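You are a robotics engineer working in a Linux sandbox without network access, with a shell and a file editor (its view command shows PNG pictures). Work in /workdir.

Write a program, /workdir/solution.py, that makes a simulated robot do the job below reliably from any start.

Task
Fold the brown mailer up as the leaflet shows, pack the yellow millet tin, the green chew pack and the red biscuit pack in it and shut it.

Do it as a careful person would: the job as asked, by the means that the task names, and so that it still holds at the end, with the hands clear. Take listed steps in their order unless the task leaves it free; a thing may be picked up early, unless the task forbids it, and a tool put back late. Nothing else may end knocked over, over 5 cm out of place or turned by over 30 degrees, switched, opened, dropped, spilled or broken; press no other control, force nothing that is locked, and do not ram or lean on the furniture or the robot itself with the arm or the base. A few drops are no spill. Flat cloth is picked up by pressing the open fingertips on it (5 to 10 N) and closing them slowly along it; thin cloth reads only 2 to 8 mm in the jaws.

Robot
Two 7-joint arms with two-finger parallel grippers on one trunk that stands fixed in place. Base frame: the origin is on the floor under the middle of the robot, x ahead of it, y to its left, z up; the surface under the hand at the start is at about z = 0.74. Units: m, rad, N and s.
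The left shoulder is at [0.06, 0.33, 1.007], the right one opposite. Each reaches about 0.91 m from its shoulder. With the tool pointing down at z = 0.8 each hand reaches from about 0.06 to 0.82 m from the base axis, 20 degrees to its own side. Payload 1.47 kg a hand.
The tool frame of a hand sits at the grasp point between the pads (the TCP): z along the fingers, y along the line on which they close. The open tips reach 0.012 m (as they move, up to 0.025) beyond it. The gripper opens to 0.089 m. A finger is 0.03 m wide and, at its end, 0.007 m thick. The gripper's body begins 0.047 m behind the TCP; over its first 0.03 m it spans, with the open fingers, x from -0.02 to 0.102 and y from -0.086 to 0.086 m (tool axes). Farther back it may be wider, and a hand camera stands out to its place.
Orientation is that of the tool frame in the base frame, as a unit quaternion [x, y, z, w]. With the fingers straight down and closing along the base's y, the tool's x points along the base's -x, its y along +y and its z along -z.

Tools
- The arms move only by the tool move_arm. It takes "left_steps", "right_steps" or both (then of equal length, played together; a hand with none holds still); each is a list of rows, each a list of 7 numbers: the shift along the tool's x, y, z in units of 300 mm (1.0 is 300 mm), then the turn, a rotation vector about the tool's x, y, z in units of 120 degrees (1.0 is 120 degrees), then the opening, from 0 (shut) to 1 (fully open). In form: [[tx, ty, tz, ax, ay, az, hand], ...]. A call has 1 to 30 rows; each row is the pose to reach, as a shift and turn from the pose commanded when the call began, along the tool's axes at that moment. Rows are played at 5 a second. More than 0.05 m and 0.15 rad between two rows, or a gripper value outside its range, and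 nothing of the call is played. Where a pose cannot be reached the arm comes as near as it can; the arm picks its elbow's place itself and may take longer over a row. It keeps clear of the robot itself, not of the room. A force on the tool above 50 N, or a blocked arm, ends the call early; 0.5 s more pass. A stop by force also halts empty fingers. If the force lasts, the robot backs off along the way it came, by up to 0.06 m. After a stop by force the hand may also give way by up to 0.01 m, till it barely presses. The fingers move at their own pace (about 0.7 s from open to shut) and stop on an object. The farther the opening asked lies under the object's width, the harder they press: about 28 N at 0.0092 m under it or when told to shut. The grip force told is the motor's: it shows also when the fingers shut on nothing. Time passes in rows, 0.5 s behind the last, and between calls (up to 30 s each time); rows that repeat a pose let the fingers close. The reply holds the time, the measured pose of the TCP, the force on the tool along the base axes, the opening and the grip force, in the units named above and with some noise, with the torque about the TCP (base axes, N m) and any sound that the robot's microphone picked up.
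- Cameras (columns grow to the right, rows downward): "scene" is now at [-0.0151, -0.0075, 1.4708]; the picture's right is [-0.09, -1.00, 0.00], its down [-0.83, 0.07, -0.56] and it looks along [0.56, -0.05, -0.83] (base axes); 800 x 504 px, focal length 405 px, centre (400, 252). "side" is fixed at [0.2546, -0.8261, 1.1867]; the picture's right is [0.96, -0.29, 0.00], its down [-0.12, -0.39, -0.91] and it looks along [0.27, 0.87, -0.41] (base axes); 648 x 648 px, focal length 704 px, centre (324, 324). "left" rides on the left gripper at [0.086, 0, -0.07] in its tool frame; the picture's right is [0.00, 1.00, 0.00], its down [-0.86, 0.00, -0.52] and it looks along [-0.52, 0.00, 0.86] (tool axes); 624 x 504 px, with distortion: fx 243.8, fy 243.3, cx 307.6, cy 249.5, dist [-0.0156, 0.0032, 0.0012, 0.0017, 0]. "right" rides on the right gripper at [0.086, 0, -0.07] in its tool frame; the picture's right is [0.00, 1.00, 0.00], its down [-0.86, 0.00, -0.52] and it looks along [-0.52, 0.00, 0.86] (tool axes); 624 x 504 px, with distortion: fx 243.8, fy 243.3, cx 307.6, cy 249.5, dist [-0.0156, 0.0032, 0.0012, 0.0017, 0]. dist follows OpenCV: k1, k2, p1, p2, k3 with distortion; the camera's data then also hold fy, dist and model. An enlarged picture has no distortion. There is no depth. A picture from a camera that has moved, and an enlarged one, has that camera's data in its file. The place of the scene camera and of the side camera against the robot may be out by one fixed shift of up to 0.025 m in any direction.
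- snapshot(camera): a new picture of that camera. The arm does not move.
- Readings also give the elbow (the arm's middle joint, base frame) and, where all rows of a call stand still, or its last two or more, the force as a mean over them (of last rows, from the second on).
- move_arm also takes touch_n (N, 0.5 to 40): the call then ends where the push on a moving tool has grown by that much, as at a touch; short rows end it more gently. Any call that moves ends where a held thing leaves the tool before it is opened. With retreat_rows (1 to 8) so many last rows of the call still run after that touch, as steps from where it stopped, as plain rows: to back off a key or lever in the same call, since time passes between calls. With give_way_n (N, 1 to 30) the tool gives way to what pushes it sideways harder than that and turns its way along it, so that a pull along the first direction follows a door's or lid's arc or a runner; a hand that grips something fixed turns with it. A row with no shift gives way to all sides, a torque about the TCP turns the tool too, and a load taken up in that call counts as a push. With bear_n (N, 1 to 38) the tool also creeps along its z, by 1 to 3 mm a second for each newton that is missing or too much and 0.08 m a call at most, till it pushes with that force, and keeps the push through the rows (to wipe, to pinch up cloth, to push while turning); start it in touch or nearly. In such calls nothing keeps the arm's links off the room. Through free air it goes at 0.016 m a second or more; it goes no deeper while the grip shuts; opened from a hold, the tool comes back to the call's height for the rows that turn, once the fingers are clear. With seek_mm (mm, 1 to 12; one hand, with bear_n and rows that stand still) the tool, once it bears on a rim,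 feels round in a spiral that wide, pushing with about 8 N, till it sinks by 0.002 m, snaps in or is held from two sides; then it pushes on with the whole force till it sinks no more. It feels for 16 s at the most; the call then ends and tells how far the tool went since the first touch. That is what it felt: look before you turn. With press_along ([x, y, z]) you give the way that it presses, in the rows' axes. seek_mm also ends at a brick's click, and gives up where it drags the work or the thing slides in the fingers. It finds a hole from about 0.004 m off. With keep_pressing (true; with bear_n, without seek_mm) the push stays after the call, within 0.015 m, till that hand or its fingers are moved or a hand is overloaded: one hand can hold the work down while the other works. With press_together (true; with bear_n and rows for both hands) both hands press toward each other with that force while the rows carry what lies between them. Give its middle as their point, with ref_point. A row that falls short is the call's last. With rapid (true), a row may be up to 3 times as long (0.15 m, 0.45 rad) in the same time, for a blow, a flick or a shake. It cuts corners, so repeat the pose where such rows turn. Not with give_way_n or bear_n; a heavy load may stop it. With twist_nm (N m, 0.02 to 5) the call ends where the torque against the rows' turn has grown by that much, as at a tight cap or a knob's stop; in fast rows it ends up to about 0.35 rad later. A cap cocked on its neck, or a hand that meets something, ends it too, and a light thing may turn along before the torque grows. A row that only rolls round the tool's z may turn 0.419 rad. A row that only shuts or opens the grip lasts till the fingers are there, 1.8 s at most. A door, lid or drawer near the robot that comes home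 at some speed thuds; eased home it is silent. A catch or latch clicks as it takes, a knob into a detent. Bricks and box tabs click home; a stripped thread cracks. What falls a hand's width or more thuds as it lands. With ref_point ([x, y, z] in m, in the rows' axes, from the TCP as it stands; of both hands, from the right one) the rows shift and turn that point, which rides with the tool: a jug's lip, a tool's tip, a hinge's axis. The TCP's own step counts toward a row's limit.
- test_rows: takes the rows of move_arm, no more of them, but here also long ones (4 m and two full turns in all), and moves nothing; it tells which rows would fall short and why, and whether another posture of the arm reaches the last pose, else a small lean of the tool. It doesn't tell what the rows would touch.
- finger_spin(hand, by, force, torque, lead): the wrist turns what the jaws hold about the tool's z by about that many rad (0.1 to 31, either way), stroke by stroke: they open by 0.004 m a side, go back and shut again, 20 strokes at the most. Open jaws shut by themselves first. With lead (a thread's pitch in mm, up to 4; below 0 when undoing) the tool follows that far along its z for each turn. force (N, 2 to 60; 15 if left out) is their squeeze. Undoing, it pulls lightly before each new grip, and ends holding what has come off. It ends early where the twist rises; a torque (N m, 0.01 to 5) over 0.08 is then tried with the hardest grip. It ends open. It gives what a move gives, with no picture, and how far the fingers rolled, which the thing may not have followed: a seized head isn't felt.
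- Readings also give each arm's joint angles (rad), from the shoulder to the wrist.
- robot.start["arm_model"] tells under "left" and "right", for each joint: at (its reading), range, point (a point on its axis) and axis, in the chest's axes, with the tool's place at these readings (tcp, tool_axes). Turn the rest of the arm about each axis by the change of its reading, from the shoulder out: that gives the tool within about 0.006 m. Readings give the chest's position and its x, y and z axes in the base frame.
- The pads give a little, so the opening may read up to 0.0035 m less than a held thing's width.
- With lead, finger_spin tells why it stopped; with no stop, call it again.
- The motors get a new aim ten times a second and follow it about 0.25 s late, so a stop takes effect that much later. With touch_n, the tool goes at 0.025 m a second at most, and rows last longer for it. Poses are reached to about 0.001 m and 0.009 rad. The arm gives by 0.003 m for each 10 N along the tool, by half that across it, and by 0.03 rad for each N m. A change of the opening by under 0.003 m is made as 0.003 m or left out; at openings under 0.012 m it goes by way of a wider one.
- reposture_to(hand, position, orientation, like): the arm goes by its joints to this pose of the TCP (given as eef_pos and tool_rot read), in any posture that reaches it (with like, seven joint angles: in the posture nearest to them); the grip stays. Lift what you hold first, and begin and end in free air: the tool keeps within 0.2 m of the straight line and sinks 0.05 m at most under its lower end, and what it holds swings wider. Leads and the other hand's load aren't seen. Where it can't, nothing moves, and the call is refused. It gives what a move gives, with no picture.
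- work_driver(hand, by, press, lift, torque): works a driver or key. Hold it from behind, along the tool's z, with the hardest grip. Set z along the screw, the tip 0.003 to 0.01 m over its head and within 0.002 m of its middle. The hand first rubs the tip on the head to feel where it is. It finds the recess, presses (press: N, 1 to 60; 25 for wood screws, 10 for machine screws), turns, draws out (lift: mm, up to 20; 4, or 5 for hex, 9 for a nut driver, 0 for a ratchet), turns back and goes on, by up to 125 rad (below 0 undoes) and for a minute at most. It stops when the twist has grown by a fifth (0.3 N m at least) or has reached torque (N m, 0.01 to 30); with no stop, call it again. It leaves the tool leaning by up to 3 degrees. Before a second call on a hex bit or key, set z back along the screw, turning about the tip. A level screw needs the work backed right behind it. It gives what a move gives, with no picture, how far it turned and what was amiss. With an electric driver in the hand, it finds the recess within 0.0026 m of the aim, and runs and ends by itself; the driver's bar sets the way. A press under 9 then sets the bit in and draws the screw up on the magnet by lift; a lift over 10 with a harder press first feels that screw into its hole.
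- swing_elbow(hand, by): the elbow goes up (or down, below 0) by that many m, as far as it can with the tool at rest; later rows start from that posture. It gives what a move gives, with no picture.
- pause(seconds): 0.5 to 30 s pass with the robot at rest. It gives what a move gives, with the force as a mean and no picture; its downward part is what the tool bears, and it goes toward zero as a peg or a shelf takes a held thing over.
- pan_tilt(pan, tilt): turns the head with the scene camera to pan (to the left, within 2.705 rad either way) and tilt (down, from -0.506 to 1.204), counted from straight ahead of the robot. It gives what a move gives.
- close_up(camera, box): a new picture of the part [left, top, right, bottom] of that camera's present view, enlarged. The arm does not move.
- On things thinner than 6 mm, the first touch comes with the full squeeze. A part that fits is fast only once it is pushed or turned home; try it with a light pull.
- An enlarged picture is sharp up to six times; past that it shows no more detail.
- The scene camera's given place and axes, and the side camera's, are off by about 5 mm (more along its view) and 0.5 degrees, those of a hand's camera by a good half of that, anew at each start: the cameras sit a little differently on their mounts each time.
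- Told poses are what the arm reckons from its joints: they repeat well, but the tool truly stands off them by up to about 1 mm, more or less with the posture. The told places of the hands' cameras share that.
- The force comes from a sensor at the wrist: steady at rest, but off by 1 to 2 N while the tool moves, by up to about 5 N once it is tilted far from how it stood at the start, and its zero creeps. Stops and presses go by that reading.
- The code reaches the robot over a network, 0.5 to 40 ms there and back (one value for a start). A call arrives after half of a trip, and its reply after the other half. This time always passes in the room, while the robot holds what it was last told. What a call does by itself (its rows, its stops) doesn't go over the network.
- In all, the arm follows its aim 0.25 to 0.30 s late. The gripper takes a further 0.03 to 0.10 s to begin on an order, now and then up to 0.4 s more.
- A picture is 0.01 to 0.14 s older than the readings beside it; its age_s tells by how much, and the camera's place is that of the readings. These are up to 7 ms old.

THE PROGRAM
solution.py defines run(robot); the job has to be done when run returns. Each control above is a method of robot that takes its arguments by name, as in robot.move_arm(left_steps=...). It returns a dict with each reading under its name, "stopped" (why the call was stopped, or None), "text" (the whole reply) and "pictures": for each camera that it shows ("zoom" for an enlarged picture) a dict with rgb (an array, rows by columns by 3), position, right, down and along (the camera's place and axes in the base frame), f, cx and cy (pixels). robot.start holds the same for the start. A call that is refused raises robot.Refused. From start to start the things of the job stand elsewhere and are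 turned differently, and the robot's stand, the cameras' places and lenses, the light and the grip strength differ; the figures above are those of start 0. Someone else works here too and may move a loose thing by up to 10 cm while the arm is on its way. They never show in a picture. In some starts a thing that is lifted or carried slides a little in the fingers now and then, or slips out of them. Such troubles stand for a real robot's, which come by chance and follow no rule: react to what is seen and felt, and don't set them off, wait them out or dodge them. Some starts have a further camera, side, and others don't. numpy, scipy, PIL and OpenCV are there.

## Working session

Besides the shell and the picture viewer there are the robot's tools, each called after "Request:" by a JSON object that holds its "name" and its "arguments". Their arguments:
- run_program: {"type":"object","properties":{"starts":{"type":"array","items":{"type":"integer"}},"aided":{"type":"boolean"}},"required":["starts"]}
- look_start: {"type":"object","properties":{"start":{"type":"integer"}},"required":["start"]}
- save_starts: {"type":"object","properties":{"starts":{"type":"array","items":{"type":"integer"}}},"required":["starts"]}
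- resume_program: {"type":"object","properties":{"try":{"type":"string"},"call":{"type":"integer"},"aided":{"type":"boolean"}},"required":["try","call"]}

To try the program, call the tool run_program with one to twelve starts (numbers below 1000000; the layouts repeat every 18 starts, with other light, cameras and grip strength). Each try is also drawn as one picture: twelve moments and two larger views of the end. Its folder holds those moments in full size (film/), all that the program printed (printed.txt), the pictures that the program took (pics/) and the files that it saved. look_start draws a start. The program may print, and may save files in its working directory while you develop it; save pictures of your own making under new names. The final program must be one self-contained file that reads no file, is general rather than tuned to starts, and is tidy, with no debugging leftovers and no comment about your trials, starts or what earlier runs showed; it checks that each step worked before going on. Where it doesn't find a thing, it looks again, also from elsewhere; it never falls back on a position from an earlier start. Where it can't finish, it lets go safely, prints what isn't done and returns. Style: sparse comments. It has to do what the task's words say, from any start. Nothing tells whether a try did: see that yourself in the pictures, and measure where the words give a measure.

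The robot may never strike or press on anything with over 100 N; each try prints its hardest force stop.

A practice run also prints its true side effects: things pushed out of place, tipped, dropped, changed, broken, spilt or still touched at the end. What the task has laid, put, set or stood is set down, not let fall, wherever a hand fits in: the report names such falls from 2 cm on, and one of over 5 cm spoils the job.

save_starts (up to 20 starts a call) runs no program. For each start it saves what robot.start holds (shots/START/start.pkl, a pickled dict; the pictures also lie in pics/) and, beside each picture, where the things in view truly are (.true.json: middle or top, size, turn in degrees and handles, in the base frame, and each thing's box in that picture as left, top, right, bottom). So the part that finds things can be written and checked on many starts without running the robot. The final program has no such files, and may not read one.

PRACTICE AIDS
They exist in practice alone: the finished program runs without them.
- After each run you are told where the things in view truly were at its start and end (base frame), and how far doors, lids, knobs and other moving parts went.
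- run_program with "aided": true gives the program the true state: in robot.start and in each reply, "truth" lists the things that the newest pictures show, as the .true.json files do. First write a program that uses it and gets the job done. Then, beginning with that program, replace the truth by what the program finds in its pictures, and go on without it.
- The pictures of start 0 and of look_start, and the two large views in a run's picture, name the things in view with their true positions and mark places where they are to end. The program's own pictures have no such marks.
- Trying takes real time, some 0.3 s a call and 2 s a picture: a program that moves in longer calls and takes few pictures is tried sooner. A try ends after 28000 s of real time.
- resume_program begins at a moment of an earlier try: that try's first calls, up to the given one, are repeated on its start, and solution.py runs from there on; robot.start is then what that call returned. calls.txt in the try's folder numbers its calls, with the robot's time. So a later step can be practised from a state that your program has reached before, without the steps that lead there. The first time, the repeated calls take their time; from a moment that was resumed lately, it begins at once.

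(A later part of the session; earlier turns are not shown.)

```bash
cd /workdir; cat src/70_lid.py src/80_goods.py src/90_job.py; cat dev/p1.py dev/t1.py dev/harness.py
```

```text
class Lid(Folds):
    def fold_wing(self, side):
        crease = Crease((87.4, 58.5, 124), (1, 0, 0), (0, -1, 0))
        self.sweep(side, lambda a: crease.push(a, 45, -270, (75, -a / 25)), 32, 182)

    def fold_flap(self, side):
        """Pinch the tuck flap and turn it about its crease; a mere push would fold the lid instead."""
        hand, f = self.end(side)
        crease = Crease((48, 59, 177.1), UP, (0, -1, 0))

        def pinch(a, opening=0.0):
            return vec(*crease.at(a, 32), *bearing(turn((1, 0, 0), a) @ attitude(-360, 42), -360), opening)

        self.reach(side, moved(pinch(0, 50), 45, 0, 50))
        hand.go(f, pinch(0, 50), step=15)
        hand.go(f, pinch(0, 12), pinch(0), settle=3)
        self.note(f"flap w={hand.width():.1f}")  # dev
        hand.go(f, *(pinch(a) for a in np.linspace(0, 104, 14)), settle=1)
        self.note("104")  # dev
        hand.go(f, *(pinch(a) for a in np.linspace(104, 55, 7)))
        self.release(side)
        self.note("free")  # dev

    def brace(self, side):
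        """Press on a side wall from outside, where the closing lid passes by."""
        self.hold(side, 94.5, 0, 18, (55, 0), -270, z=67, height=130)

    def tuck(self, side):
        """Straddle lid and flap, squeeze the flap in until it clears the front wall, and bring the lid down."""
        hand, f = self.end(side)
        lid = Crease((10, 57.5, 67.95), UP, (0, -1, 0))

        def straddle(a, flap, r, lean, gap=0.0):
            ridge = lid.at(a, 109.2)
            front = ridge + r * lid.along(a + flap) + HALF * lid.outward(a + flap)
            across = vec(0, cos(lean), -sin(lean))
            opening = (HALF + gap - (front - ridge) @ lid.outward(a)) / (across @ lid.outward(a))
            return pose(front + across * opening / 2, -360, (0, lean), opening)

        def run(*keys):
            way = [np.linspace(a, b, 7)[1:] for a, b in zip(keys, keys[1:])]
            hand.go(f, *(straddle(*k) for k in np.vstack(way)), step=8, settle=1)
            self.note(f"tuck {keys[-1][:2]} w={hand.width():.1f}")  # dev

        keys = [(0, 35, 44, 0, 12), (0, 80, 44, 0, 6), (2, 105, 42, 0, 0), (12, 114, 42, 0, 0), (34, 114, 40, 0, 0),
                (57, 114, 40, -23, 0), (67, 110, 38, -23, 0)]
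        self.reach(side, moved(straddle(*keys[0]), dz=20), 260)
        for pair in zip(keys, keys[1:]):
            run(*pair)
        last = straddle(*keys[-1])
        back = last[:3] + attitude(*last[3:6]) @ vec(0, -last[6] / 2, 0)
        r = (back - lid.point) @ lid.along(67)
        for a in (69, 78, 86, 92):
            hand.go(f, pose(lid.at(a, r, HALF), -360, opening=58, point=(0, -29, 0)), step=5, settle=1)
            self.note(f"down {a}")  # dev
        self.let_go(side)
        self.note("free")  # dev

    def press_lid(self, side):
        hand, f = self.end(side)
        self.reach(side, pose((0, -38, 105), -360), 0)
        hand.go(f, pose((0, -38, 68), -360), step=5, settle=2)
        self.note(f"press z={hand.felt(f)[2]:.1f}")  # dev
        self.let_go(side)


class Packing(Lid):
    def take(self, name, fetch=False):
        """Pick up one of the goods by its long sides, or, if it lies far off, with the hand leaning back."""
        for _ in range(4):
            x, y, yaw = self.find(name)
            side = RIGHT if y < 0 else LEFT
            hand, home = self.rig.hands[side], Frame(450, 0, side=side)
            spot = home.local(vec(x, y, TABLE + 5))
            arm = spot[:2] - SHOULDER
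            length, width = GOODS[name].size
            back = np.degrees(np.arctan2(-arm[1], -arm[0]))
            cam = back if GOODS[name].round else home.heading(yaw - home.yaw)
            far = np.linalg.norm(arm) > 680
            if far and abs(cos(cam - back)) < 0.7:
                cam, width = cam + 90, length
            cam = -150 - (-150 - cam) % 180
            lean = 25 * np.sign(cos(cam - back)) * vec(cos(cam), sin(cam)) if far else (0, 0)
            grasp = pose(spot + 4 * far * UP, cam, lean, min(width + 36, SPAN))
            self.reach(side, moved(grasp, dz=65), 90, home)
            again = self.find(name, hand)
            if np.hypot(again[0] - x, again[1] - y) > 15 or abs(sin(again[2] - yaw)) > 0.2:
                continue
            grasp[:2] = home.local(vec(*again[:2], 0))[:2]
            if hand.go(home, moved(grasp, dz=22), step=20) and hand.go(home, grasp, step=5, touch_n=6):
                hand.go(home, moved(grasp, opening=width + 6), moved(grasp, opening=width - 4), settle=4)
                self.note(f"took {name} w={hand.width():.1f}")  # dev
                if abs(hand.width() - width) < 4.5:
                    hand.load = name, width
                    hand.go(home, moved(hand.at(home), dz=26), step=10, settle=1)
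                    self.check_load(hand)
                    return hand, home
            hand.go(home, moved(hand.at(home), opening=grasp[6]), moved(grasp, dz=65), step=15)
        raise Failed(f"could not take the {name}")

    @staticmethod
    def check_load(hand):
        name, width = hand.load
        if hand.width() < width - 3.7:
            raise Failed(f"the {name} slipped out of the fingers")

    def put(self, hand, f, goal):
        """Lower what the hand holds until it stands, and let go."""
        name, width = hand.load
        hand.go(f, moved(goal, dz=8, opening=hand.aim[6]), step=15, settle=2)
        self.check_load(hand)
        hand.tare()
        for dz in (4, 1, -1, -3):
            hand.go(f, moved(goal, dz=dz, opening=hand.aim[6]), step=2, settle=1)
            if hand.force(f)[2] > 1.5:
                break
        self.note(f"put {dz} w={hand.width():.1f}")  # dev
        hand.load = None
        free = moved(hand.felt(f), opening=goal[6])
        hand.go(f, free, settle=3)
        hand.go(f, moved(free, dz=12), moved(free, dz=90), step=15)

    def in_the_way(self, x, y):
        """Whether a thing there would be met by the blank or the fingers, or lies at the end of the arm's reach."""
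        start, goal = self.frame.world(MIDDLE)[:2], vec(self.edge + 150, 0)
        t = np.clip((vec(x, y) - start) @ (goal - start) / max(np.sum((goal - start) ** 2), 1), 0, 1)
        swept = np.linalg.norm(vec(x, y) - start - t * (goal - start)) < 305
        return swept or abs(y) < 325 or np.hypot(x - 60, abs(y) - 330) > 680

    def set_aside(self, name):
        x, y, _ = self.find(name)
        others = [self.goods[other][:2] for other in GOODS if other != name]
        spots = [(u, np.sign(y) * v) for u in np.arange(max(self.edge + 60, 400), min(self.edge + 400, 680), 20)
                 for v in np.arange(340, 520, 20)]
        spots = [s for s in spots if not self.in_the_way(s[0], s[1] - 12 * np.sign(y))
                 and all(np.hypot(s[0] - u, s[1] - v) > 115 for u, v in others) and self.bare(*s)]
        if not spots:
            raise Failed(f"no room for the {name}")
        spot = min(spots, key=lambda s: np.hypot(s[0] - x, s[1] - y))
        hand, home = self.take(name)
        goal = hand.at(home)
        goal[:2] = home.local(vec(*spot, 0))[:2]
        hand.go(home, goal, step=25)
        self.put(hand, home, moved(goal, dz=-26, opening=min(hand.load[1] + 24, SPAN)))
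        self.goods[name] = (*spot, self.goods[name][2])

    def pack(self, name):
        """The outer two go in with the hand tilted, as its knuckles would else stand on the side wall."""
        hand, home = self.take(name)
        opening, x = hand.aim[6], hand.side * GOODS[name].slot
        tilt = -18 * np.sign(x) * (abs(x) > 20)
        hand.go(home, pose((275, -10, 32), np.clip(hand.at(home)[3], -300, -150), opening=opening), step=25)
        self.check_load(hand)
        self.look()
        f, width = self.frame.of(hand.side), hand.load[1]
        goal = pose((x, 2, 2.9 + 5 * cos(tilt) + width / 2 * abs(sin(tilt))), -90, (tilt, -3), width + (10 if tilt else 6))
        hand.go(f, pose((250, -20, 32), -120, opening=opening), pose((190, -20, 90), -105, opening=opening),
                moved(goal, dy=-12, dz=82, opening=opening), moved(goal, dz=60, opening=opening), step=25)
        self.put(hand, f, goal)
        self.park(hand.side, -120)


class Job(Packing):
    def clear_table(self):
        for name in GOODS:
            self.find(name)
        for _ in range(6):
            strays = [name for name in GOODS if self.in_the_way(*self.goods[name][:2])]
            if not strays:
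                return
            self.set_aside(max(strays, key=lambda name: abs(self.goods[name][1])))

    def line_up(self):
        """Bring the blank square to the table's edge, with its front wall overhanging."""
        for _ in range(14):
            self.look()
            spin, middle = wrap(-90 - self.frame.yaw), self.frame.world(MIDDLE)[:2]
            shift = vec(self.edge + (147 if abs(spin) < 46 else 190), 0) - middle
            self.note(f"line {shift} {spin:.1f}")  # dev
            if abs(spin) < 2.5 and abs(shift[0]) < 5 and abs(shift[1]) < 25:
                return
            if middle[0] > self.edge + 215 and abs(spin) > 30:
                spin = 0
            self.drag(middle, shift * (1.12, 1.0), np.clip(1.2 * spin, -55, 55))
        raise Failed("the blank does not follow the fingers")

    def raise_front(self):
        self.line_up()
        self.park(RIGHT, -270)
        self.hold(LEFT, 0, 8, 20, (25, 10))
        self.look()
        self.lift_front(RIGHT)
        self.park(RIGHT, -379)
        self.let_go(LEFT)

    def raise_back(self):
        self.hold(LEFT, 0, 0, 18, (20, -25), height=0)
        self.look()
        self.lift_back(RIGHT)
        self.park(RIGHT)
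        self.let_go(LEFT)

    def crease_walls(self):
        self.hold(LEFT, 185, 0, 20, opening=88)
        for sense in (1, -1):
            self.look()
            self.overfold(RIGHT, sense)
            self.park(RIGHT, -360 if sense > 0 else -270)
        self.let_go(LEFT)

    def fold_ears(self, side):
        hand, f = self.end(-side)
        self.grip_front(-side)
        hand.go(Frame(min(500, self.edge + 240), 0, side=-side), hand.at(f), step=10, settle=1)
        self.look()
        self.fold_ear(side, 1)
        self.fold_ear(side, -1)
        self.park(side, -360)
        hand, f = self.end(-side)
        hand.go(f, self.on_front(62), step=8, settle=1)
        self.release(-side)
        self.park(-side, -270 if side == RIGHT else -90)

    def roll_side(self, side):
        if side == LEFT:
            self.erect(side)
        self.pinch_end(-side)
        if side == LEFT:
            self.let_go(side)
        self.park(side, -270)
        self.look()
        self.roll(side)
        self.park(side, -90 if side == LEFT else -270)
        self.release(-side)
        self.park(-side, -270)

    def fold_wings(self, side):
        self.grip_front(-side)
        self.look()
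        self.fold_wing(side)
        if side == LEFT:
            self.fold_flap(side)
        self.park(side, -360 if side == RIGHT else -270)
        self.release(-side)
        self.park(-side, -270 if side == RIGHT else -360)

    def shut(self):
        self.brace(LEFT)
        self.look()
        self.tuck(RIGHT)
        self.let_go(LEFT)
        self.park(LEFT)
        self.press_lid(RIGHT)
        self.park(RIGHT)

    def steps(self):
        def folded(least, *panels):
            return lambda: all(self.angle[p] > least for p in panels)

        yield "making room", self.clear_table, lambda: not any(self.in_the_way(*self.find(n)[:2]) for n in GOODS)
        yield "raising the front wall", self.raise_front, folded(25, "front")
        yield "raising the back wall", self.raise_back, folded(25, "back")
        yield "creasing the long walls", self.crease_walls, folded(58, "front", "back")
        for s in (RIGHT, LEFT):
            yield f"folding the {NAME[s]} ears", partial(self.fold_ears, s), folded(72, ("front ear", s), ("back ear", s))
        for s in (LEFT, RIGHT):
            yield f"rolling the {NAME[s]} wall", partial(self.roll_side, s), folded(80, ("outer", s), ("inner", s))
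        for name in GOODS:
            yield f"packing the {name}", partial(self.pack, name), partial(self.packed, name)
        yield "folding the right wing", partial(self.fold_wings, RIGHT), folded(75, ("wing", RIGHT))
        yield "folding the left wing and the flap", partial(self.fold_wings, LEFT), folded(75, ("wing", LEFT))
        yield "shutting the lid", self.shut, folded(84, "lid")

    def packed(self, name):
        x, y, _ = self.frame.local(vec(*self.find(name)[:2], 0))
        return abs(x) < 70 and abs(y) < 35
def aided(robot):
    j,spy=start(robot); j.data=[]
    def find(name,hand=None):
        if hand is not None: keep(spy.snapshot(camera=hand.name)['pictures'][hand.name],'hand '+name)
        if name not in spy.seen:
            for c in ('scene','left','right'):
                spy.snapshot(camera=c)
                if name in spy.seen: break
        t=spy.th[name]; j.goods[name]=(1000*t['centre'][0],1000*t['centre'][1],0 if GOODS[name].round else t['yaw'])
        return j.goods[name]
    def keep(p,tag):
        p=dict(p); n=len(j.data); cv2.imwrite(f'v{n:03d}.jpg',p.pop('rgb')[...,::-1],[cv2.IMWRITE_JPEG_QUALITY,96])
        f=spy.frame(); j.data.append(dict(tag=tag,pic=p,frame=(*f.origin[:2],f.yaw),ang=dict(spy.ang),fresh=set(spy.fresh),th=dict(spy.th),call=spy.calls,edge=j.edge,
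            reply={k:v for k,v in j.rig.reply.items() if k not in('pictures','truth','text')}))
        pickle.dump(j.data,open('views.pkl','wb'))
    def look():
        c=j.cam; v=spy.frame().world((0,50,50))/1000-np.array(c['position']); z=v@c['along']
        u=c['cx']+c['f']*(v@c['right'])/z; w=c['cy']+c['f']*(v@c['down'])/z; d=c['f']*0.27/z; H,W=c['rgb'].shape[:2]
        keep(spy.close_up(camera='scene',box=[int(max(0,u-1.2*d)),int(max(0,w-d)),int(min(W,u+1.2*d)),int(min(H,w+d))])['pictures']['zoom'],j.stage)
        j.frame=spy.frame(); j.angle={k:spy.ang.get(k,0) for k in PANELS}
    j.stage='start'; j.find,j.look,j.keep,j.bare=find,look,keep,lambda x,y:-600<y<500
    r=spy.pan_tilt(pan=0,tilt=0.95); j.rig.reply=r; j.cam=spy.snapshot(camera='scene')['pictures']['scene']
    return j,spy
def go(j,spy,first=0,last=99):
    for name,act,done in list(j.steps())[first:last]:
        j.stage=name; t0=spy.calls
        try: act()
        except Failed as e: print('FAILED',name,e); j.note('CHECK'); j.dev.shot('fail','scene'); return
        j.look(); ok=done(); print(f'== {name} {ok} calls {t0}-{spy.calls}'); j.note('CHECK')
        if not ok: j.dev.shot('fail','scene'); return
    print('DONE',[(n[:3],j.frame.local(1000*np.array(spy.th[n]['centre'])),spy.th[n]['yaw']-j.frame.yaw) for n in GOODS])
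def run(robot):
    j,spy=aided(robot)
    for s in (RIGHT,LEFT): j.park(s,-120)
    j.look(); go(j,spy)

import pickle, time as _time
np.set_printoptions(precision=1, suppress=True, linewidth=220)
_TN={'front wall':'front','back wall':'back','lid':'lid','tuck flap':'flap'}
for _s,_n in NAME.items():
    for _a,_b in (('front ear','front ear'),('back ear','back ear'),('lid wing','wing'),('outer wall','outer'),('wall top','top'),('inner wall','inner')):
        _TN[f'{_n} {_a}']=(_b,_s)
def short(k): return k if isinstance(k,str) else NAME[k[1]][0].upper()+k[0].replace(' ear','E').replace('front','f').replace('back','b')
class Spy:
    """wraps the robot: keeps the truth, logs odd replies"""
    def __init__(s,robot):
        s._r=robot; s.start=robot.start; s.Refused=robot.Refused; s.th={}; s.ang={}; s.fresh=set(); s.calls=0; s.note(robot.start); s.pics=[]; s.cams={}
    def note(s,r):
        if 'truth' in r:
            s.fresh=set(); s.seen={t['name'] for t in r['truth']}
            for t in r['truth']:
                s.th[t['name']]=t
                if 'now' in t: k=_TN[t['name'][13:]]; s.ang[k]=t['now']; s.fresh.add(k)
    def __getattr__(s,name):
        f=getattr(s._r,name)
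        def call(*a,**k):
            r=f(*a,**k); s.calls+=1; s.note(r)
            if name in('move_arm','pause','reposture_to','swing_elbow'):
                ex=[l for l in r['text'].split('\n') if not l.startswith(('stops so','time','left_','right_','left joints','right joints','chest','head','truth'))]
                if ex: print(f'  >>#{s.calls}',' | '.join(ex)[:260])
            for n,p in r.get('pictures',{}).items():
                if n in('scene','side'): s.cams[n]=p
            return r
        return call
    def frame(s):
        m=s.th['brown mailer']; A=[[0,0]]; B=[m['centre'][:2]]
        for n,t in s.th.items():
            k=_TN.get(n[13:])
            if k in s.fresh and (k in('front','back') or k[0]=='outer'): A.append(PANELS[k][1]); B.append(t['pivot'][:2])
        A=np.array(A,float); B=np.array(B)*1000; a=A-A.mean(0); b=B-B.mean(0)
        yaw=m['yaw']
        if len(A)>2:
            y2=np.degrees(np.arctan2((a[:,0]*b[:,1]-a[:,1]*b[:,0]).sum(),(a*b).sum())); yaw+=np.clip(wrap(y2-yaw),-0.45,0.45)
        return Frame(*(B.mean(0)-rz(yaw)[:2,:2]@A.mean(0)),yaw)
class Dev:
    def __init__(s,job): s.j=job; s.spy=job.rig.robot
    def say(s,tag='',near=True):
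        j=s.j; f=j.frame; spy=s.spy; t=spy.frame(); m=spy.th['brown mailer']
        out=f"#{spy.calls} {tag} d{f.local(t.origin)[:2]}/{wrap(t.yaw-f.yaw):.1f}"+(f" tilt{m['tilt']}" if m.get('tilt') else '')
        old=getattr(s,'old',{}); ch={k:v for k,v in spy.ang.items() if abs(v-old.get(k,0))>1.0 or tag.startswith('CHECK') and abs(v)>1.5}; s.old={**old,**ch}
        out+=' '+' '.join(f"{short(k)}={v:.0f}" for k,v in ch.items())
        for h in j.rig.hands.values():
            F=h.force(f)
            if np.abs(F).max()>0.8: out+=f" F{h.name[0]}{F}"
        if near:
            ps={h.name:h.measured() for h in j.rig.hands.values()}; qs={h.name:h.read('joint angles') for h in j.rig.hands.values()}
            hh=hand_hand(ps['left'],ps['right']); aa,low=arm_arm(qs,ps)
            if hh[0]<25: out+=f" !hh{hh[0]:.0f}{hh[1]}"
            if aa<25: out+=f" !aa{aa:.0f}"
            if low<25: out+=f" !low{low:.0f}"
            for n,p in ps.items():
                if abs(qs[n][6])>2.9: out+=f" !q7{n[0]}{qs[n][6]:.1f}"
                c={k:v for k,v in hand_card(p,t,spy.ang).items() if v<4 and k[0]!='tip'}
                if c: out+=f" !{n[0]}:"+','.join(f"{k[0]}-{short(k[1])}{v:.0f}" for k,v in c.items())
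                z=min((v[:,2].min()-740,k) for k,v in cloud(p).items() if k!='tip')
                if z[0]<15: out+=f" !{n[0]}z{z[0]:.0f}{z[1]}"
        print(out)
    def q(s):
        print('   ',' '.join(h.name[0]+str(np.round(h.read('joint angles'),2).tolist()) for h in s.j.rig.hands.values()))
    def shot(s,tag='',cam='side',at=(0,30,70),half=260):
        spy=s.spy; c=spy.cams.get(cam) or spy.start['pictures'].get(cam)
        if c is None: c=spy.snapshot(camera=cam)['pictures'][cam]
        v=s.j.frame.world(at)/1000-np.array(c['position']); z=v@c['along']
        u=c['cx']+c['f']*(v@c['right'])/z; w=c['cy']+c['f']*(v@c['down'])/z; d=c['f']*half/1000/z
        H,W=c['rgb'].shape[:2]; e=d*H/W
        r=spy.close_up(camera=cam,box=[int(max(0,u-d)),int(max(0,w-e)),int(min(W,u+d)),int(min(H,w+e))])
        im=r['pictures']['zoom']['rgb']; im=cv2.resize(im,(int(im.shape[1]*420/im.shape[0]),420),interpolation=cv2.INTER_AREA)
        im=((im/255.)**0.8*255).astype('u1'); cv2.putText(im,f'{spy.calls} {tag}',(4,16),0,0.55,(255,255,0),2); spy.pics.append(im)
        rows=[[]]
        for p in spy.pics[-12:]:
            if sum(q.shape[1] for q in rows[-1])+p.shape[1]>1760: rows.append([])
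            rows[-1].append(p)
        W=max(sum(q.shape[1] for q in r) for r in rows)
        cv2.imwrite('shots.png',np.vstack([np.pad(np.hstack(r),((0,0),(0,W-sum(q.shape[1] for q in r)),(0,0))) for r in rows])[...,::-1])

EDGES={0:300,1:350,2:400,3:350,4:350,5:400,6:300,7:350,8:350,9:300,10:300,11:250,12:350,13:300,14:300,15:250,16:400,17:300}
TINS=[(600,274),(528,185),(591,289),(595,308),(658,289),(484,370),(728,50),(573,291),(472,360),(528,264),(678,356),(463,267),(645,334),(666,159),(503,408),(531,177),(634,356),(515,312)]
def start(robot,cls=None):
    spy=Spy(robot); j=(cls or globals().get('Job') or globals().get('Lid') or Folds)(Rig(spy)); j.frame=Frame(450,0)
    if 'brown mailer' not in spy.th: spy.snapshot(camera='scene')
    j.frame=spy.frame(); j.dev=Dev(j); j.note=j.dev.say
    def look(): j.frame=spy.frame(); j.angle=dict(spy.ang)
    j.look=look; look()
    tin=spy.th.get('yellow millet tin')
    j.layout=int(np.argmin(np.hypot(*(np.array(TINS)-1000*np.array(tin['centre'][:2])).T))) if tin else -1
    j.edge=EDGES.get(j.layout,300)-2; print('layout',j.layout)
    return j,spy
```

```bash
cd /workdir; ls runs | tail -8; ls runs/045_start4 | head -40; cat runs/045_start4/printed.txt | cut -c1-200 | tail -70
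```

```text
039_start0
040_start0
041_start0
042_start0
043_start0
044_start0
045_start0
045_start4
calls.txt
film
film.png
pics
printed.txt
shots.png
solution.py
v000.jpg
v001.jpg
v002.jpg
v003.jpg
v004.jpg
v005.jpg
v006.jpg
v007.jpg
v008.jpg
v009.jpg
v010.jpg
v011.jpg
v012.jpg
v013.jpg
v014.jpg
v015.jpg
v016.jpg
v017.jpg
v018.jpg
v019.jpg
v020.jpg
v021.jpg
v022.jpg
views.pkl
#124 carry 85 rad=-0.3 tan=1.3 d[-0.2 -1.2]/-0.7 back=80 lid=9 Rwing=6 Fr[ 0.3  1.3 -0.4] Fl[-1.  -2.8 17.3]
#125 carry 105 rad=-0.5 tan=1.1 d[-0.2 -1.2]/-0.7 back=102 lid=8 Fr[ 0.1  1.2 -0.2] Fl[-1.1 -2.8 17.4]
== raising the back wall True calls 93-130
#130 CHECK d[0. 0.]/0.0 front=46 back=44 lid=1 Rwing=1
#136 122 d[0.1 0.1]/0.4 lid=6 Rwing=6 Fl[-0.5 -2.  18. ]
#138 over 142 d[ 0.1 -0.4]/-0.1 LbE=-4 back=138 lid=1 RbE=-4 Rwing=1 Fr[0.6 2.3 6.9] Fl[-0.6 -2.3 18.5]
#139 over 148 d[ 0.1 -0.4]/-0.1 LbE=-8 back=141 RbE=-8 Fr[1.7 3.8 9.7] Fl[-0.5 -1.9 17.9]
#140 over 153 d[ 0.1 -0.4]/-0.1 LbE=-14 back=144 RbE=-14 Fr[ 1.8  3.9 12.2] Fl[-0.5 -1.8 17.8]
#142 free d[-0.  -0.9]/-0.3 LbE=-2 back=79 RbE=-2 Fl[-0.3 -1.8 17.6]
#147 122 d[0.2 4. ]/1.1 front=122 Fr[-0.2 -2.7  0.1] Fl[ 0.1 -1.4 18.2]
#149 over 142 d[0.2 4. ]/1.1 LfE=-3 front=138 RfE=-3 Fr[ 0.8 -5.3  4.4] Fl[-0.1 -0.8 17.8]
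#150 over 148 d[0.1 5.4]/1.3 LfE=-8 front=141 RfE=-8 Fr[ 1.4 -6.5  8.3] Fl[-0.  -0.7 17.1]
#151 over 153 d[0.1 6.2]/1.6 LfE=-15 front=144 back=77 RfE=-15 Fr[ 2.4 -7.6 11.8] Fl[ 0.3 -0.4 17. ]
#152 free d[0.1 6.2]/1.6 LfE=-3 front=80 RfE=-3 Fl[ 0.2 -0.7 17.3]
  >>#155 stopped in row 5 (left hand): the held thing left the tool; the commanded pose is now the measured one
== creasing the long walls True calls 130-157
#157 CHECK d[0. 0.]/0.0 LfE=-3 LbE=-2 front=80 back=77 RfE=-3 RbE=-2
#165 at d[-0.4 -0. ]/-0.1 front=90 back=73
#166 90 d[-0.   0.2]/0.0 back=84 RbE=89
#167 top d[-0.2  0.8]/0.2 back=63 RbE=160 Fr[ 0.  -0.9  0.4]
#168 free d[-0.   0.2]/0.0 RbE=83
#170 at d[-0.   0.2]/0.0 back=65
#171 90 d[-0.2  0.4]/0.2 RfE=88 Fr[0.9 0.3 0.6]
#172 top d[0. 0.]/0.0 back=66 RfE=168 Fl[-0.6 -0.9  0.5]
#173 free d[-0.   0.2]/0.0 RfE=87
== folding the right ears True calls 157-181
#181 CHECK d[0. 0.]/0.0 LfE=-3 LbE=-2 front=63 back=67 RfE=87 RbE=83
#189 at d[0. 0.]/0.0 front=90 Fr[-0.1  0.   1.9]
#190 90 d[ 0.2 -0.2]/-0.2 LbE=89 back=86 Fr[ 1.3 -0.5  2. ] Fl[-1.1  0.2  0.2]
#191 top d[0.2 0.6]/-0.2 LbE=161 back=63 Fr[1.1 0.3 1.3]
#192 free d[0. 0.]/0.0 LbE=84 back=65 Lwing=1 Fr[0.3 0.3 1.3]
#194 at d[0. 0.]/0.0  Fr[-0.4  0.1  1.4]
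#195 90 d[0.2 0.6]/-0.2 LfE=89 back=66 Fr[ 1.8 -0.   2. ] Fl[-0.9 -0.4  0.4]
#196 top d[0. 0.]/0.0 LfE=168 Fr[ 1.4 -0.5  1.7]
#197 free d[0. 0.]/0.0 LfE=88 Fr[ 0.6 -1.   2.1]
== folding the left ears True calls 181-205
#205 CHECK d[0. 0.]/0.0 LfE=88 LbE=84 front=63 back=66 RfE=87 RbE=83
#207 erect 84 z=65.7 d[0.4 0. ]/-0.3 LfE=89 front=69 Fl[-0.1  0.2  5.6]
#208 erect 76 z=60.8 d[0.4 0. ]/-0.3 front=77 back=78 Fl[-0.1 -0.   5.8]
#209 erect 68 z=57.3 d[0.4 0. ]/-0.3 front=82 back=82 lid=-1 Fl[-0.4 -0.1  6.5] !l:link-lid4,link-Lwing0
#210 erect 62 z=55.7 d[0.4 0. ]/-0.3 LbE=85 front=86 back=84 lid=-2 Fl[-1.   0.2  9. ] !l:link-lid4,link-Lwing0
#213 pinch w=2.8 d[ 0.1 -0. ]/-0.2 RfE=90 RbE=90 Fl[-0.1  0.1  8.7] !l:link-lid3,link-Lwing0
#221 under d[-0.4  0.2]/-0.1 Louter=10 Ltop=6 LfE=88 Linner=5 Lwing=0 Fr[ 0.6 -0.9  4.1]
#222 outer d[-0.7  0.3]/0.3 Louter=88 LfE=89 LbE=89 Fr[ 0.1 -0.1  3.7]
#223 top d[0.  0.4]/0.3 Louter=90 Ltop=78 Linner=10 Fr[ 1.  -0.7  5.6] Fl[-1.5  0.3  1.8]
#224 150 w=34.0 d[0.3 1.4]/-0.3 Ltop=93 Linner=55 Fr[0.5 0.4 3.6] Fl[ 0.9 -1.2  2.3] !aa9
#225 inner w=19.2 d[-2.4  1.3]/-0.3 tilt1 Louter=89 Ltop=85 Linner=82 Router=1 Fr[-0.9  0.3  3.7] Fl[ 3.4 -0.  -0.3] !aa18 !l:link-Louter4
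#226 pinch w=9.6 d[-1.4  1.3]/-0.4 tilt1 Ltop=70 Linner=110 Fr[-0.   0.5  4.1] Fl[ 0.3 -1.  -1.9] !aa19
#227 cage w=13.6 d[-1.  1.]/-0.0  Fr[-0.9  1.5  3.4] !aa18
#229 pressed z=21.2 d[-1. -0.]/-0.0  Fr[ 0.  -0.5  5.2] Fl[-0.  -1.1 13.2] !aa23 !l:body-LfE1,body-Louter0,body-Ltop0,body-Linner0
#232 pressed z=20.3 d[-1. -0.]/-0.0 Linner=108 Fr[-1.1  1.5  2.9] Fl[ 0.2  1.  26.2] !aa23 !l:body-LfE0,body-Louter0,body-Ltop0,body-Linner0
#234 released d[-1. -0.]/-0.0  Fr[ 0.1 -1.7  6.1]
== rolling the left wall True calls 205-241
#241 CHECK d[0. 0.]/0.0 Louter=90 Ltop=70 LfE=90 Linner=109 LbE=90 front=87 back=85 RfE=87 RbE=83
#244 pinch w=9.2 d[ 1.2 -0.9]/-0.4 Linner=110
#249 under d[0.1 1.7]/0.5 tilt1 Rinner=5 Rtop=5 Router=10 Fl[-0.7 -0.6  3.4]
#250 outer d[0.1 1.3]/0.2 RfE=89 Router=88 Fl[0.4 0.5 3.6]
#251 top d[-0.9  1.3]/0.2 Rinner=10 Rtop=81 Router=90 RbE=90 Fr[-0.   0.6  1.7] Fl[-1.2  0.4  3.1]
#252 150 w=34.4 d[0.1 2.3]/0.7 Rinner=54 Rtop=94 Fr[-2.  -0.8  0.7] Fl[-0.2  1.2  4.9] !aa1 !r:link-Router3
#253 inner w=19.6 d[2.1 1.4]/0.7 tilt1 Ltop=71 Rinner=82 Rtop=85 Router=89 Fr[-3.4 -0.4 -0.6] Fl[1.4 0.4 4. ] !aa12 !r:link-Router4 !l:link-Linner4
#254 pinch w=9.6 d[0.8 2. ]/0.4 tilt1 Rinner=110 Rtop=70 Fr[-1.1 -0.9 -2.2] Fl[0.2 1.  4.1] !aa13 !l:link-Linner4
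#255 cage w=14.4 d[0.2 0.7]/0.4  Fl[0.3 1.3 4.5] !aa13
#257 pressed z=21.7 d[0.2 0.7]/0.4 Rinner=109 Fr[ 1.7 -1.6 12.9] Fl[0.6 0.6 4. ] !aa16 !r:body-RfE2,body-Router1,body-Rtop0,body-Rinner1
#259 pressed z=21.0 d[0.2 0.7]/0.4  Fr[ 0.2 -1.1 26.1] Fl[ 0.5 -0.3  6.1] !aa16 !r:body-RfE2,body-Router0,body-Rtop0,body-Rinner1
#261 released d[-0.1  0.6]/0.4  Fl[-0.4 -2.   6.3] !aa23
== rolling the right wall True calls 241-268
#268 CHECK d[0. 0.]/0.0 Louter=90 Ltop=72 LfE=90 Linner=108 LbE=90 front=86 back=85 lid=0 RfE=90 Rinner=109 Rtop=70 Router=90 RbE=90
#275 took green chew pack w=30.0 d[0. 0.]/0.0 
FAILED packing the green chew pack the green chew pack slipped out of the fingers
#276 CHECK d[0. 0.]/0.0 Louter=90 Ltop=72 LfE=90 Linner=108 LbE=90 front=86 back=85 RfE=90 Rinner=109 Rtop=70 Router=90 RbE=90
```

View /workdir/start0/pics/000_scene.png

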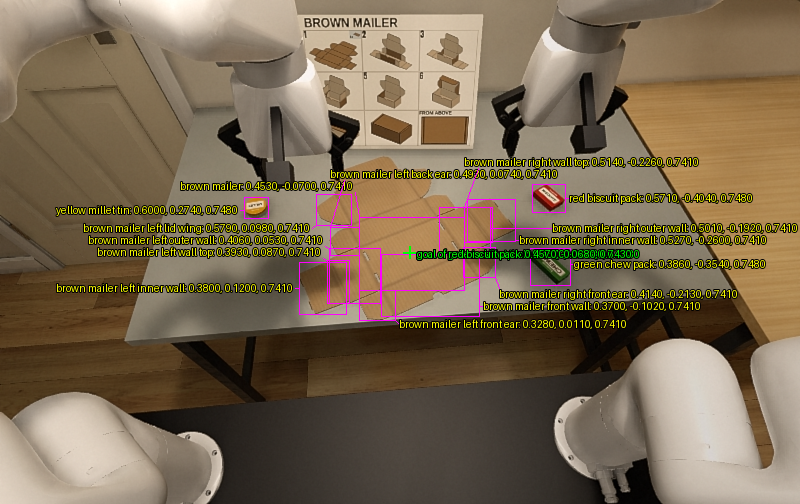

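```bash
cd /workdir; for r in 031_start0 040_start0 042_start0 045_start0; do echo == $r; grep -E "inner w|pinch w|cage|pressed|click|released|seat" runs/$r/printed.txt | cut -c1-220 | tail -22; done; python3 - <<'E'
import json
t=json.load(open('/workdir/shots/0/pics/000_scene.true.json')) if False else None
import glob
f=glob.glob('/workdir/shots/0/pics/*scene*.true.json')[0]
for t in json.load(open(f)) if isinstance(json.load(open(f)),list) else json.load(open(f)).get('things',[]):
    if 'inner' in t['name'] or t['name']=='brown mailer' or 'top' in t['name']: print(t)
E
```

```text
== 031_start0
  >>#9 heard: click, click
== 040_start0
#15 pinch w=2.7 d[ 0.2 -0.4]/0.2 RfE=90 RbE=90 Fr[-0.1  1.  -0.1] Fl[-0.9  0.   8.8] !l:link-lid3,link-Lwing0
#26 inner w=20.5 d[-0.2 -0.1]/0.8 Linner=79 Ltop=86 Louter=90 LfE=90 LbE=90 Fr[0.5 0.4 4.6] Fl[ 0.8 -1.   7.1] !aa24 !l:link-Louter4,link-Ltop5
#28 pinch w=17.9 d[-0.2  7.9]/-3.3 Linner=91 Ltop=77 Fr[-0.5  2.6  2.7] Fl[-0.5 -7.1 14.5] !aa24 !l:link-LfE8,link-Louter4,link-Ltop5
#29 cage w=14.1 d[0.3 1.9]/-0.4 Linner=105 Ltop=74 Fr[ 1.  -0.8  6.4] !aa24 !l:link-Louter6,body-Louter6,link-Ltop7,body-Ltop4,link-Linner6,body-Linner4
  >>#31 heard: click, click
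#32 pressed z=20.5 d[-0.3  0.9]/-0.1 Linner=99 Ltop=80 Fr[ 0.7 -0.4  5.6] Fl[-0.2  0.5  8.9] !l:body-LfE0,link-Louter5,body-Louter0,link-Ltop7,body-Ltop0,link-Linner7,body-Linner1
#35 pressed z=19.4 d[-0.3  0.9]/-0.1 Linner=93 Ltop=87 Fr[0.2 0.9 3.7] Fl[ 0.6 -0.9 20.5] !aa25 !l:link-LfE8,body-LfE0,link-Louter5,body-Louter0,link-Ltop7,body-Ltop0,link-Linner7,body-Linner1
#38 pressed z=18.8 d[-0.3  0.9]/-0.1 Linner=88 Ltop=92 Fr[-0.3  2.4  2.8] Fl[-0.1  0.5 29. ] !aa25 !l:link-LfE8,body-LfE0,link-Louter5,body-Louter0,link-Ltop7,body-Ltop0,link-Linner7,body-Linner1
#40 released d[-0.3  0.5]/-0.0 Ltop=91 Fr[0.3 0.7 5. ]
== 042_start0
#8 inner w=19.4 d[-2.1  1.2]/-0.1 tilt1 Router=1 Linner=83 Ltop=84 Louter=89 Fr[-1.4  0.1  3.9] Fl[1.6 0.1 0.4] !aa21 !l:link-Louter4,link-Ltop6
#9 pinch w=9.5 d[-0.7  1.3]/-0.1 Linner=109 Ltop=71 Fr[0.  0.9 3.8] Fl[-1.2 -0.1 -0.1] !aa21 !l:link-Louter4,link-Ltop5,link-Linner6
#10 cage w=14.4 d[-0.   0.3]/-0.1 Linner=104 Ltop=75 Fr[-0.1 -0.   4.3] !aa22 !l:link-Louter7,link-Linner7
  >>#11 heard: click, click
#13 pressed z=20.1 d[-0.   0.3]/-0.1 Linner=94 Ltop=85 Fr[-0.5  0.7  4.6] Fl[-0.   0.4 13.9] !l:body-LfE0,link-Louter6,body-Louter1,link-Ltop8,body-Ltop0,link-Linner6,body-Linner1
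#15 pressed z=19.2 d[-0.   0.3]/-0.1 Linner=90 Ltop=90 Louter=90 Fr[-0.7  1.6  2.8] Fl[ 0.2 -1.2 25.5] !aa24 !l:body-LfE0,link-Louter6,body-Louter1,body-Ltop0,link-Linner6,body-Linner1
#17 released d[-0.   0.3]/-0.1  Fr[ 0.2 -0.8  6.4]
#26 pinch w=9.5 d[-0.   0.5]/0.1  Fl[-0.4 -1.4  6.3] !l:body-lid6,body-Lwing6,link-Louter6,link-Ltop7,link-Linner7
#34 inner w=20.5 d[2.8 2.6]/0.4 tilt1 Router=89 Rtop=89 Rinner=76 Fr[-2.8 -1.6  0. ] Fl[1.1 1.1 4.2] !aa12 !r:link-Router4,link-Rtop5 !l:body-lid7,body-Lwing7,link-Louter8,link-Ltop6,link-Linner6
#35 pinch w=9.5 d[0.8 2.8]/0.7 tilt1 Rtop=73 Rinner=107 Fr[ 0.7 -2.3 -1.3] Fl[-0.1  2.2  3.7] !aa12 !r:link-Router5,link-Rtop6,link-Rinner5 !l:body-lid6,body-Lwing6,link-Louter7,link-Ltop6,link-Linner6
#36 cage w=14.4 d[0.9 0.8]/0.1 Rtop=79 Rinner=100 Fl[-0.9 -1.9  5.8] !aa12 !r:link-Router6,link-Rtop7 !l:body-lid6,body-Lwing6,link-Louter7,link-Ltop7,link-Linner6
  >>#37 heard: click, click
#39 pressed z=19.7 d[1.  0.5]/-0.2 Router=90 Rtop=85 Rinner=94 Fr[-0.1 -1.  12.7] Fl[-0.2 -0.   3.8] !aa14 !r:cam-lid7,link-RfE8,body-RfE0,cam-Rwing7,link-Router5,body-Router0,link-Rtop7,body-Rtop0,link-Rinner7,body-Rinn
#41 pressed z=18.7 d[1.  0.1]/0.1 Rtop=92 Rinner=88 Fr[ 0.4  0.1 26.5] Fl[-0.2  1.   6. ] !aa15 !r:cam-lid6,link-RfE7,body-RfE1,cam-Rwing6,link-Router4,body-Router0,link-Rtop7,body-Rtop0,link-Rinner8,body-Rinner0 !l:body
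#43 released d[1.  0.1]/0.1  Fl[-0.8 -2.2  6.9] !aa20 !l:body-lid6,body-Lwing6,link-Louter7,link-Ltop6,link-Linner6
== 045_start0
#191 pinch w=3.0 d[-0.1  0.2]/-0.2 RfE=90 RbE=90 Fl[0.3 0.3 8.5] !l:link-lid3,link-Lwing0
#203 inner w=19.8 d[-2.3  0.5]/-0.2 tilt1 Ltop=85 Linner=81 Louter=89 Router=1 Fr[-1.3 -0.7  3.2] Fl[2.7 0.1 0.3] !aa19
#204 pinch w=9.1 d[-1.   1.3]/-0.2 Ltop=71 Linner=109 Fr[-0.4  0.1  3.5] !aa20
#205 cage w=14.4 d[-1.   0.3]/-0.2 Ltop=77 Linner=102 Fr[-0.1  0.9  2.3] !aa20
  >>#206 heard: click, click
#208 pressed z=20.0 d[-0.6 -0.1]/0.1 Ltop=85 Linner=95 Fr[-0.6  0.2  3.6] Fl[ 0.2 -0.3 12.5] !aa24 !l:body-LfE0,body-Louter1,body-Ltop0,body-Linner1
#210 pressed z=18.9 d[-0.6 -0.1]/0.1 Ltop=92 Linner=89 Louter=90 Fr[-0.  -1.2  5.5] Fl[-0.9 -2.  26.1] !aa24 !l:body-LfE0,body-Louter0,body-Ltop0,body-Linner1
#212 released d[-0.3 -0. ]/0.1  Fr[-0.5 -0.4  5.2]
#222 pinch w=9.5 d[-0.  0.]/0.0 
#231 inner w=20.9 d[2.2 2.1]/0.4 tilt1 Router=89 Rtop=91 Rinner=73 Fr[-3.3 -1.2 -0.3] Fl[1.7 0.7 3.8] !aa12
#232 pinch w=18.6 d[2.8 2.2]/0.7 tilt1 Rtop=84 Rinner=83 Fr[-3.  -1.2  0.3] Fl[2.3 0.7 3.8] !aa14
#233 cage w=18.6 d[2.9 1.8]/0.4 tilt1  Fl[2.4 0.9 3.9] !aa14
#236 pressed z=31.1 d[2.8 2.2]/0.7 Rtop=82 Rinner=86 Fr[-0.1  0.1 13.5] Fl[3.  2.2 4.2] !aa15 !r:link-Router4
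#239 pressed z=26.9 d[2.8 2.2]/0.7 Rinner=87 Fr[ 0.5  0.9 24.4] Fl[3.2 2.3 3.5] !aa16 !r:body-Router4,body-Rtop2,body-Rinner2
#241 released d[ 1.  -0.9]/-0.6 Router=84 Rtop=58 Rinner=52 RbE=89 Fr[3.8 0.8 0.4] Fl[ 0.8 -1.4  5. ]
{'name': 'brown mailer', 'centre': [0.453, -0.07, 0.741], 'size': [0.196, 0.113, 0.003], 'yaw': -69.0, 'tilt': 0, 'foot_top_z': [0.74, 0.743], 'box': [359, 217, 464, 290]}
{'name': 'brown mailer left wall top', 'centre': [0.393, 0.087, 0.741], 'moves': 'turns', 'axis': [0.93, 0.36, 0.0], 'pivot': [0.394, 0.084, 0.741], 'now': 0.0, 'shut_open': [90.0, 0.0], 'box': [327, 260, 349, 303]}
{'name': 'brown mailer left inner wall', 'centre': [0.38, 0.12, 0.741], 'handles': [[0.371, 0.143, 0.741]], 'moves': 'turns', 'axis': [0.93, 0.36, 0.0], 'pivot': [0.392, 0.09, 0.741], 'now': 0.0, 'shut_open': [90.0, 0.0], 'box': [299, 262, 346, 314]}
{'name': 'brown mailer right wall top', 'centre': [0.514, -0.226, 0.741], 'moves': 'turns', 'axis': [-0.93, -0.36, 0.0], 'pivot': [0.513, -0.223, 0.741], 'now': 0.0, 'shut_open': [90.0, 0.0], 'box': [464, 207, 492, 242]}
{'name': 'brown mailer right inner wall', 'centre': [0.527, -0.26, 0.741], 'handles': [[0.536, -0.283, 0.741]], 'moves': 'turns', 'axis': [-0.93, -0.36, 0.0], 'pivot': [0.515, -0.229, 0.741], 'now': 0.0, 'shut_open': [90.0, 0.0], 'box': [467, 199, 515, 241]}
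```

```bash
cd /workdir; cat runs/045_start4/calls.txt | sed -n 220,236p | cut -c1-250; ls runs/045_start4/film; cat dev/model.py dev/off.py
```

```text
220 409.7 s move_arm
221 411.1 s move_arm
222 415.5 s move_arm
223 419.7 s move_arm
224 422.7 s move_arm
225 425.7 s move_arm
226 427.6 s move_arm
227 429.0 s move_arm
228 430.8 s move_arm
229 431.9 s move_arm
230 433.1 s move_arm
231 434.1 s move_arm
232 435.1 s move_arm
233 436.7 s move_arm
234 438.1 s move_arm
235 440.6 s move_arm
236 445.1 s reposture_to
00_0s.png
01_21s.png
02_47s.png
03_77s.png
04_100s.png
05_128s.png
06_166s.png
07_209s.png
08_257s.png
09_342s.png
10_426s.png
11_525s.png
import numpy as np
from scipy.spatial.transform import Rotation as _R
_AM={'left':{'at':[0.75032,-0.27838,-0.09966,2.03418,-0.02793,1.38492,-2.48133],'point':[[0.06,0.33,0.0],[0.06,0.33,0.0],[0.0011,0.3849,0.2817],[0.0414,0.3545,0.2961],[0.32,0.1411,0.3088],[0.32,0.1411,0.3088],[0.38,0.0946,0.2118]],'axis':[[0.0,0.0,-1.0],[0.6819,0.7314,0.0],[0.201,-0.1874,-0.9615],[0.6086,0.793,-0.0273],[-0.7765,0.6023,0.1851],[0.6129,0.7901,0.0002],[0.0002,-0.0003,1.0]],'tcp':[0.38,0.0946,0.062]},
'right':{'at':[1.32296,-0.70337,-0.73688,2.12564,-0.44942,1.57603,-2.42653],'point':[[0.06,-0.33,0.0],[0.06,-0.33,0.0],[0.0135,-0.5137,0.2234],[0.055,-0.4936,0.2486],[0.3354,-0.2947,0.3202],[0.3354,-0.2947,0.3202],[0.3928,-0.2449,0.2232]],'axis':[[0.0,0.0,1.0],[-0.9695,0.2452,0.0],[-0.1586,-0.6271,0.7626],[-0.5923,0.6784,0.4347],[0.755,0.6557,0.0054],[-0.6557,0.755,0.0003],[-0.0001,0.0003,-1.0]],'tcp':[0.3927,-0.2448,0.0735]}}
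def fk(h,q):
    m=_AM[h]; R=np.eye(3); t=np.zeros(3); P=[]; A=[]
    for i in range(7):
        p=np.array(m['point'][i])*1000+[0,0,1007]; a=np.array(m['axis'][i]); a=a/np.linalg.norm(a)
        P.append(R@p+t); A.append(R@a)
        Ri=_R.from_rotvec(a*(q[i]-m['at'][i])).as_matrix(); t=t+R@(p-Ri@p); R=R@Ri
    return np.array(P),np.array(A),R@(np.array(m['tcp'])*1000+[0,0,1007])+t,R@np.diag([-1.,1,-1])
def capsules(h,q):
    P,A,_,R=fk(h,q); f=A[4]*np.sign(A[4]@(P[4]-P[3])); w=P[6]-R[:,2]*97
    return [(P[3],P[4]-f*170,55),(P[4]-f*170,P[4],50),(P[4]-A[5]*35,P[4]+A[5]*35,48),(P[4],w,42),(w,P[6],42),(P[1],P[2],65)]
def _box(x0,x1,y0,y1,z0,z1,x2=None,d=4.):
    n=lambda a,b:np.linspace(a,b,max(2,int(abs(b-a)/d)+2))
    X,Y,Z=np.meshgrid(n(x0,x1),n(y0,y1),n(z0,z1),indexing='ij'); m=np.ones(X.shape,bool); m[1:-1,1:-1,1:-1]=False
    if x2: X=X*(x2+(1-x2)*(Z-z0)/(z1-z0))
    return np.stack([X[m],Y[m],Z[m]],1)
def _bar(a,b,r,hx):
    a,b=np.array(a,float),np.array(b,float); L=np.linalg.norm(b-a); u=(b-a)/L; v=np.array([-u[1],u[0]])
    B=_box(-hx,hx,-r,r,-r*0.7,L+r*0.7); yz=a+B[:,1:2]*v+B[:,2:3]*u
    return np.c_[B[:,0],yz]
_cache={}
def hand_cloud(o):
    k=int(round(o))
    if k not in _cache:
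        w=k/2; t=np.sqrt(55**2-(w-9)**2)-29.9; parts={}
        tips=[];fing=[]
        for s in (1,-1):
            tips.append(_box(-15,15,w,w+6,t-40,t,d=3)*[1,s,1]); tips.append(_box(-8,8,w+6,w+13,t-40,t-10,d=3)*[1,s,1])
            ko=np.array([w+26,t-61]); d=ko-[35,-91]; d/=np.linalg.norm(d); el=np.array([35,-91])+d*46+np.array([d[1],-d[0]])*20
            fing+= [b*[1,s,1] for b in (_bar((w+11,t-46),ko,6,8),_bar((w+11,t-46),(20,-76),6,14),_bar(ko,el,6,6),_bar(el,(35,-91),6,6))]
        parts['tip']=np.vstack(tips); parts['link']=np.vstack(fing)
        parts['body']=np.vstack([_box(-25,25,-52,52,-150,-47,38/25,6),_box(-57,-34,-18,18,-121,-83,d=6)])
        parts['cam']=np.vstack([_box(76,106,-13,13,-100,-64,d=6),np.linspace((35,0,-128),(85,0,-92),12)])
        a=np.linspace(0,6.28,30); parts['wrist']=np.array([(39*np.cos(b),39*np.sin(b),z) for b in a for z in np.arange(-250,-145,10)])
        _cache[k]=parts
    return _cache[k]
from scipy.spatial import cKDTree
def cloud(p):
    c,R=tcp(p); return {k:v@R.T+c for k,v in hand_cloud(max(p[6],0)).items()}
def hand_hand(p,q):
    A,B=cloud(p),cloud(q); T=cKDTree(np.vstack(list(B.values())))
    return min((T.query(v)[0].min(),k) for k,v in A.items())
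def _seg(P,a,b):
    t=np.clip((P-a)@(b-a)/max((b-a)@(b-a),1e-9),0,1); return np.linalg.norm(P-a-t[:,None]*(b-a),axis=1)
def arm_arm(qs,ps):
    C={h:capsules(h,qs[h]) for h in qs}; best=1e9; low=1e9
    for h,o in (('left','right'),('right','left')):
        H=np.vstack(list(cloud(ps[o]).values()))
        for a,b,r in C[h]:
            best=min(best,_seg(H,a,b).min()-r); low=min(low,min(a[2],b[2])-r-740)
            for c,d,s in C[o]: best=min(best,_seg(np.linspace(c,d,12),a,b).min()-r-s)
    return best,low
def hand_card(p,frame,angles):
    out={}; C={k:frame.of(RIGHT).local(v) for k,v in cloud(p).items()}
    for name,(R,t) in placements(angles).items():
        poly=np.array(PANELS[name][3],float); a=poly; b=np.roll(poly,-1,0)
        for k,v in C.items():
            L=(v-t)@R; near=np.abs(L[:,2]-HALF)<30
            if not near.any(): continue
            L=L[near]; e=b-a; D=L[:,None,:2]-a; u=np.clip((D*e).sum(2)/(e*e).sum(1),0,1); d=np.linalg.norm(D-u[...,None]*e,axis=2).min(1)
            cr=((a[:,1]>L[:,None,1])!=(b[:,1]>L[:,None,1]))&(L[:,None,0]<a[:,0]+(L[:,None,1]-a[:,1])*e[:,0]/np.where(e[:,1]==0,1e-9,e[:,1]))
            d[cr.sum(1)%2==1]=0
            m=np.hypot(d,np.maximum(np.abs(L[:,2]-HALF)-HALF,0)).min()
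            if m<20: out[(k,name)]=round(float(m),1)
    return out
import numpy as np
for f in ('src/10_head.py','src/20_motion.py','src/30_blank.py','dev/model.py'): exec(open('/workdir/'+f).read())
LO=np.array([-3.054,-2.025,-3.054,-0.052,-3.054,-1.658,-3.054]); HI=np.array([3.054,2.059,3.054,3.159,3.054,3.107,3.054])
def ik(p,q0,h='right',nom=None,it=60):
    c,R=tcp(p); q=np.array(q0,float)
    for k in range(it):
        P,A,t,Q=fk(h,q); e=np.r_[c-t,200*Rotation.from_matrix(R@Q.T).as_rotvec()]
        J=np.vstack([np.cross(A,t-P).T,200*A.T]); Ji=J.T@np.linalg.inv(J@J.T+30*np.eye(6))
        d=Ji@e
        if nom is not None and k<it-10: d+=(np.eye(7)-Ji@J)@((nom-q)*[1,1,1,0,1,0,0])*0.3
        q=np.clip(q+d*min(1,0.3/max(np.abs(d).max(),1e-9)),LO,HI)
        if nom is None and np.abs(e).max()<0.05: break
    return q,np.abs(e).max()
NOM=np.array([0.8,-0.3,-0.5,1.8,-0.3,1.7,0])
def track(poses,x0,y0=0,nom=NOM):
    f=Frame(x0,y0); p0=f.to_base(pose((240,-20,230),poses[0][3])); q=NOM.copy(); q[6]=np.radians(-poses[0][3]-230)
    q,e=ik(p0,q,nom=NOM); out=[]
    for p in poses:
        p=f.to_base(p)
        for k in range(1,7): q,e=ik(p0+(p-p0)*k/6,q,nom=nom,it=20)
        p0=p; out.append((q.copy(),e))
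    return out
def show(tag,poses,xs=(385,510)):
    for x0 in xs:
        o=track(poses,x0); m=min((np.minimum(q-LO,HI-q).min(),int(np.minimum(q-LO,HI-q).argmin())+1) for q,e in o)
        low=min(min(min(a[2],b[2])-r-740 for a,b,r in capsules('right',q)) for q,e in o)
        print(f'{tag:14s} x0={x0} err={max(e for q,e in o):.1f} margin={m[0]:.2f}(j{m[1]}) low={low:.0f} q={np.round(o[-1][0],2)} elbow={fk("right",o[-1][0])[0][3].round()}')

F=Frame(480,0)
def clear(p,ang,skip=(),side=RIGHT):
    b=F.of(side).to_base(p); c={k:v for k,v in hand_card(b,F,ang).items() if not (k[0]=='tip' and k[1] in skip)}
    z=min(v[:,2].min()-743 for k,v in cloud(b).items() if k!='tip')
    m=min(c.items(),key=lambda t:t[1]) if c else (None,20)
    return (f"{m[1]:.0f}"+(f"({m[0][0]}-{m[0][1] if isinstance(m[0][1],str) else m[0][1][0]})" if m[1]<10 else '')+(f" z{z:.0f}" if z<15 else ''))
np.set_printoptions(precision=1,suppress=True,linewidth=200)
```

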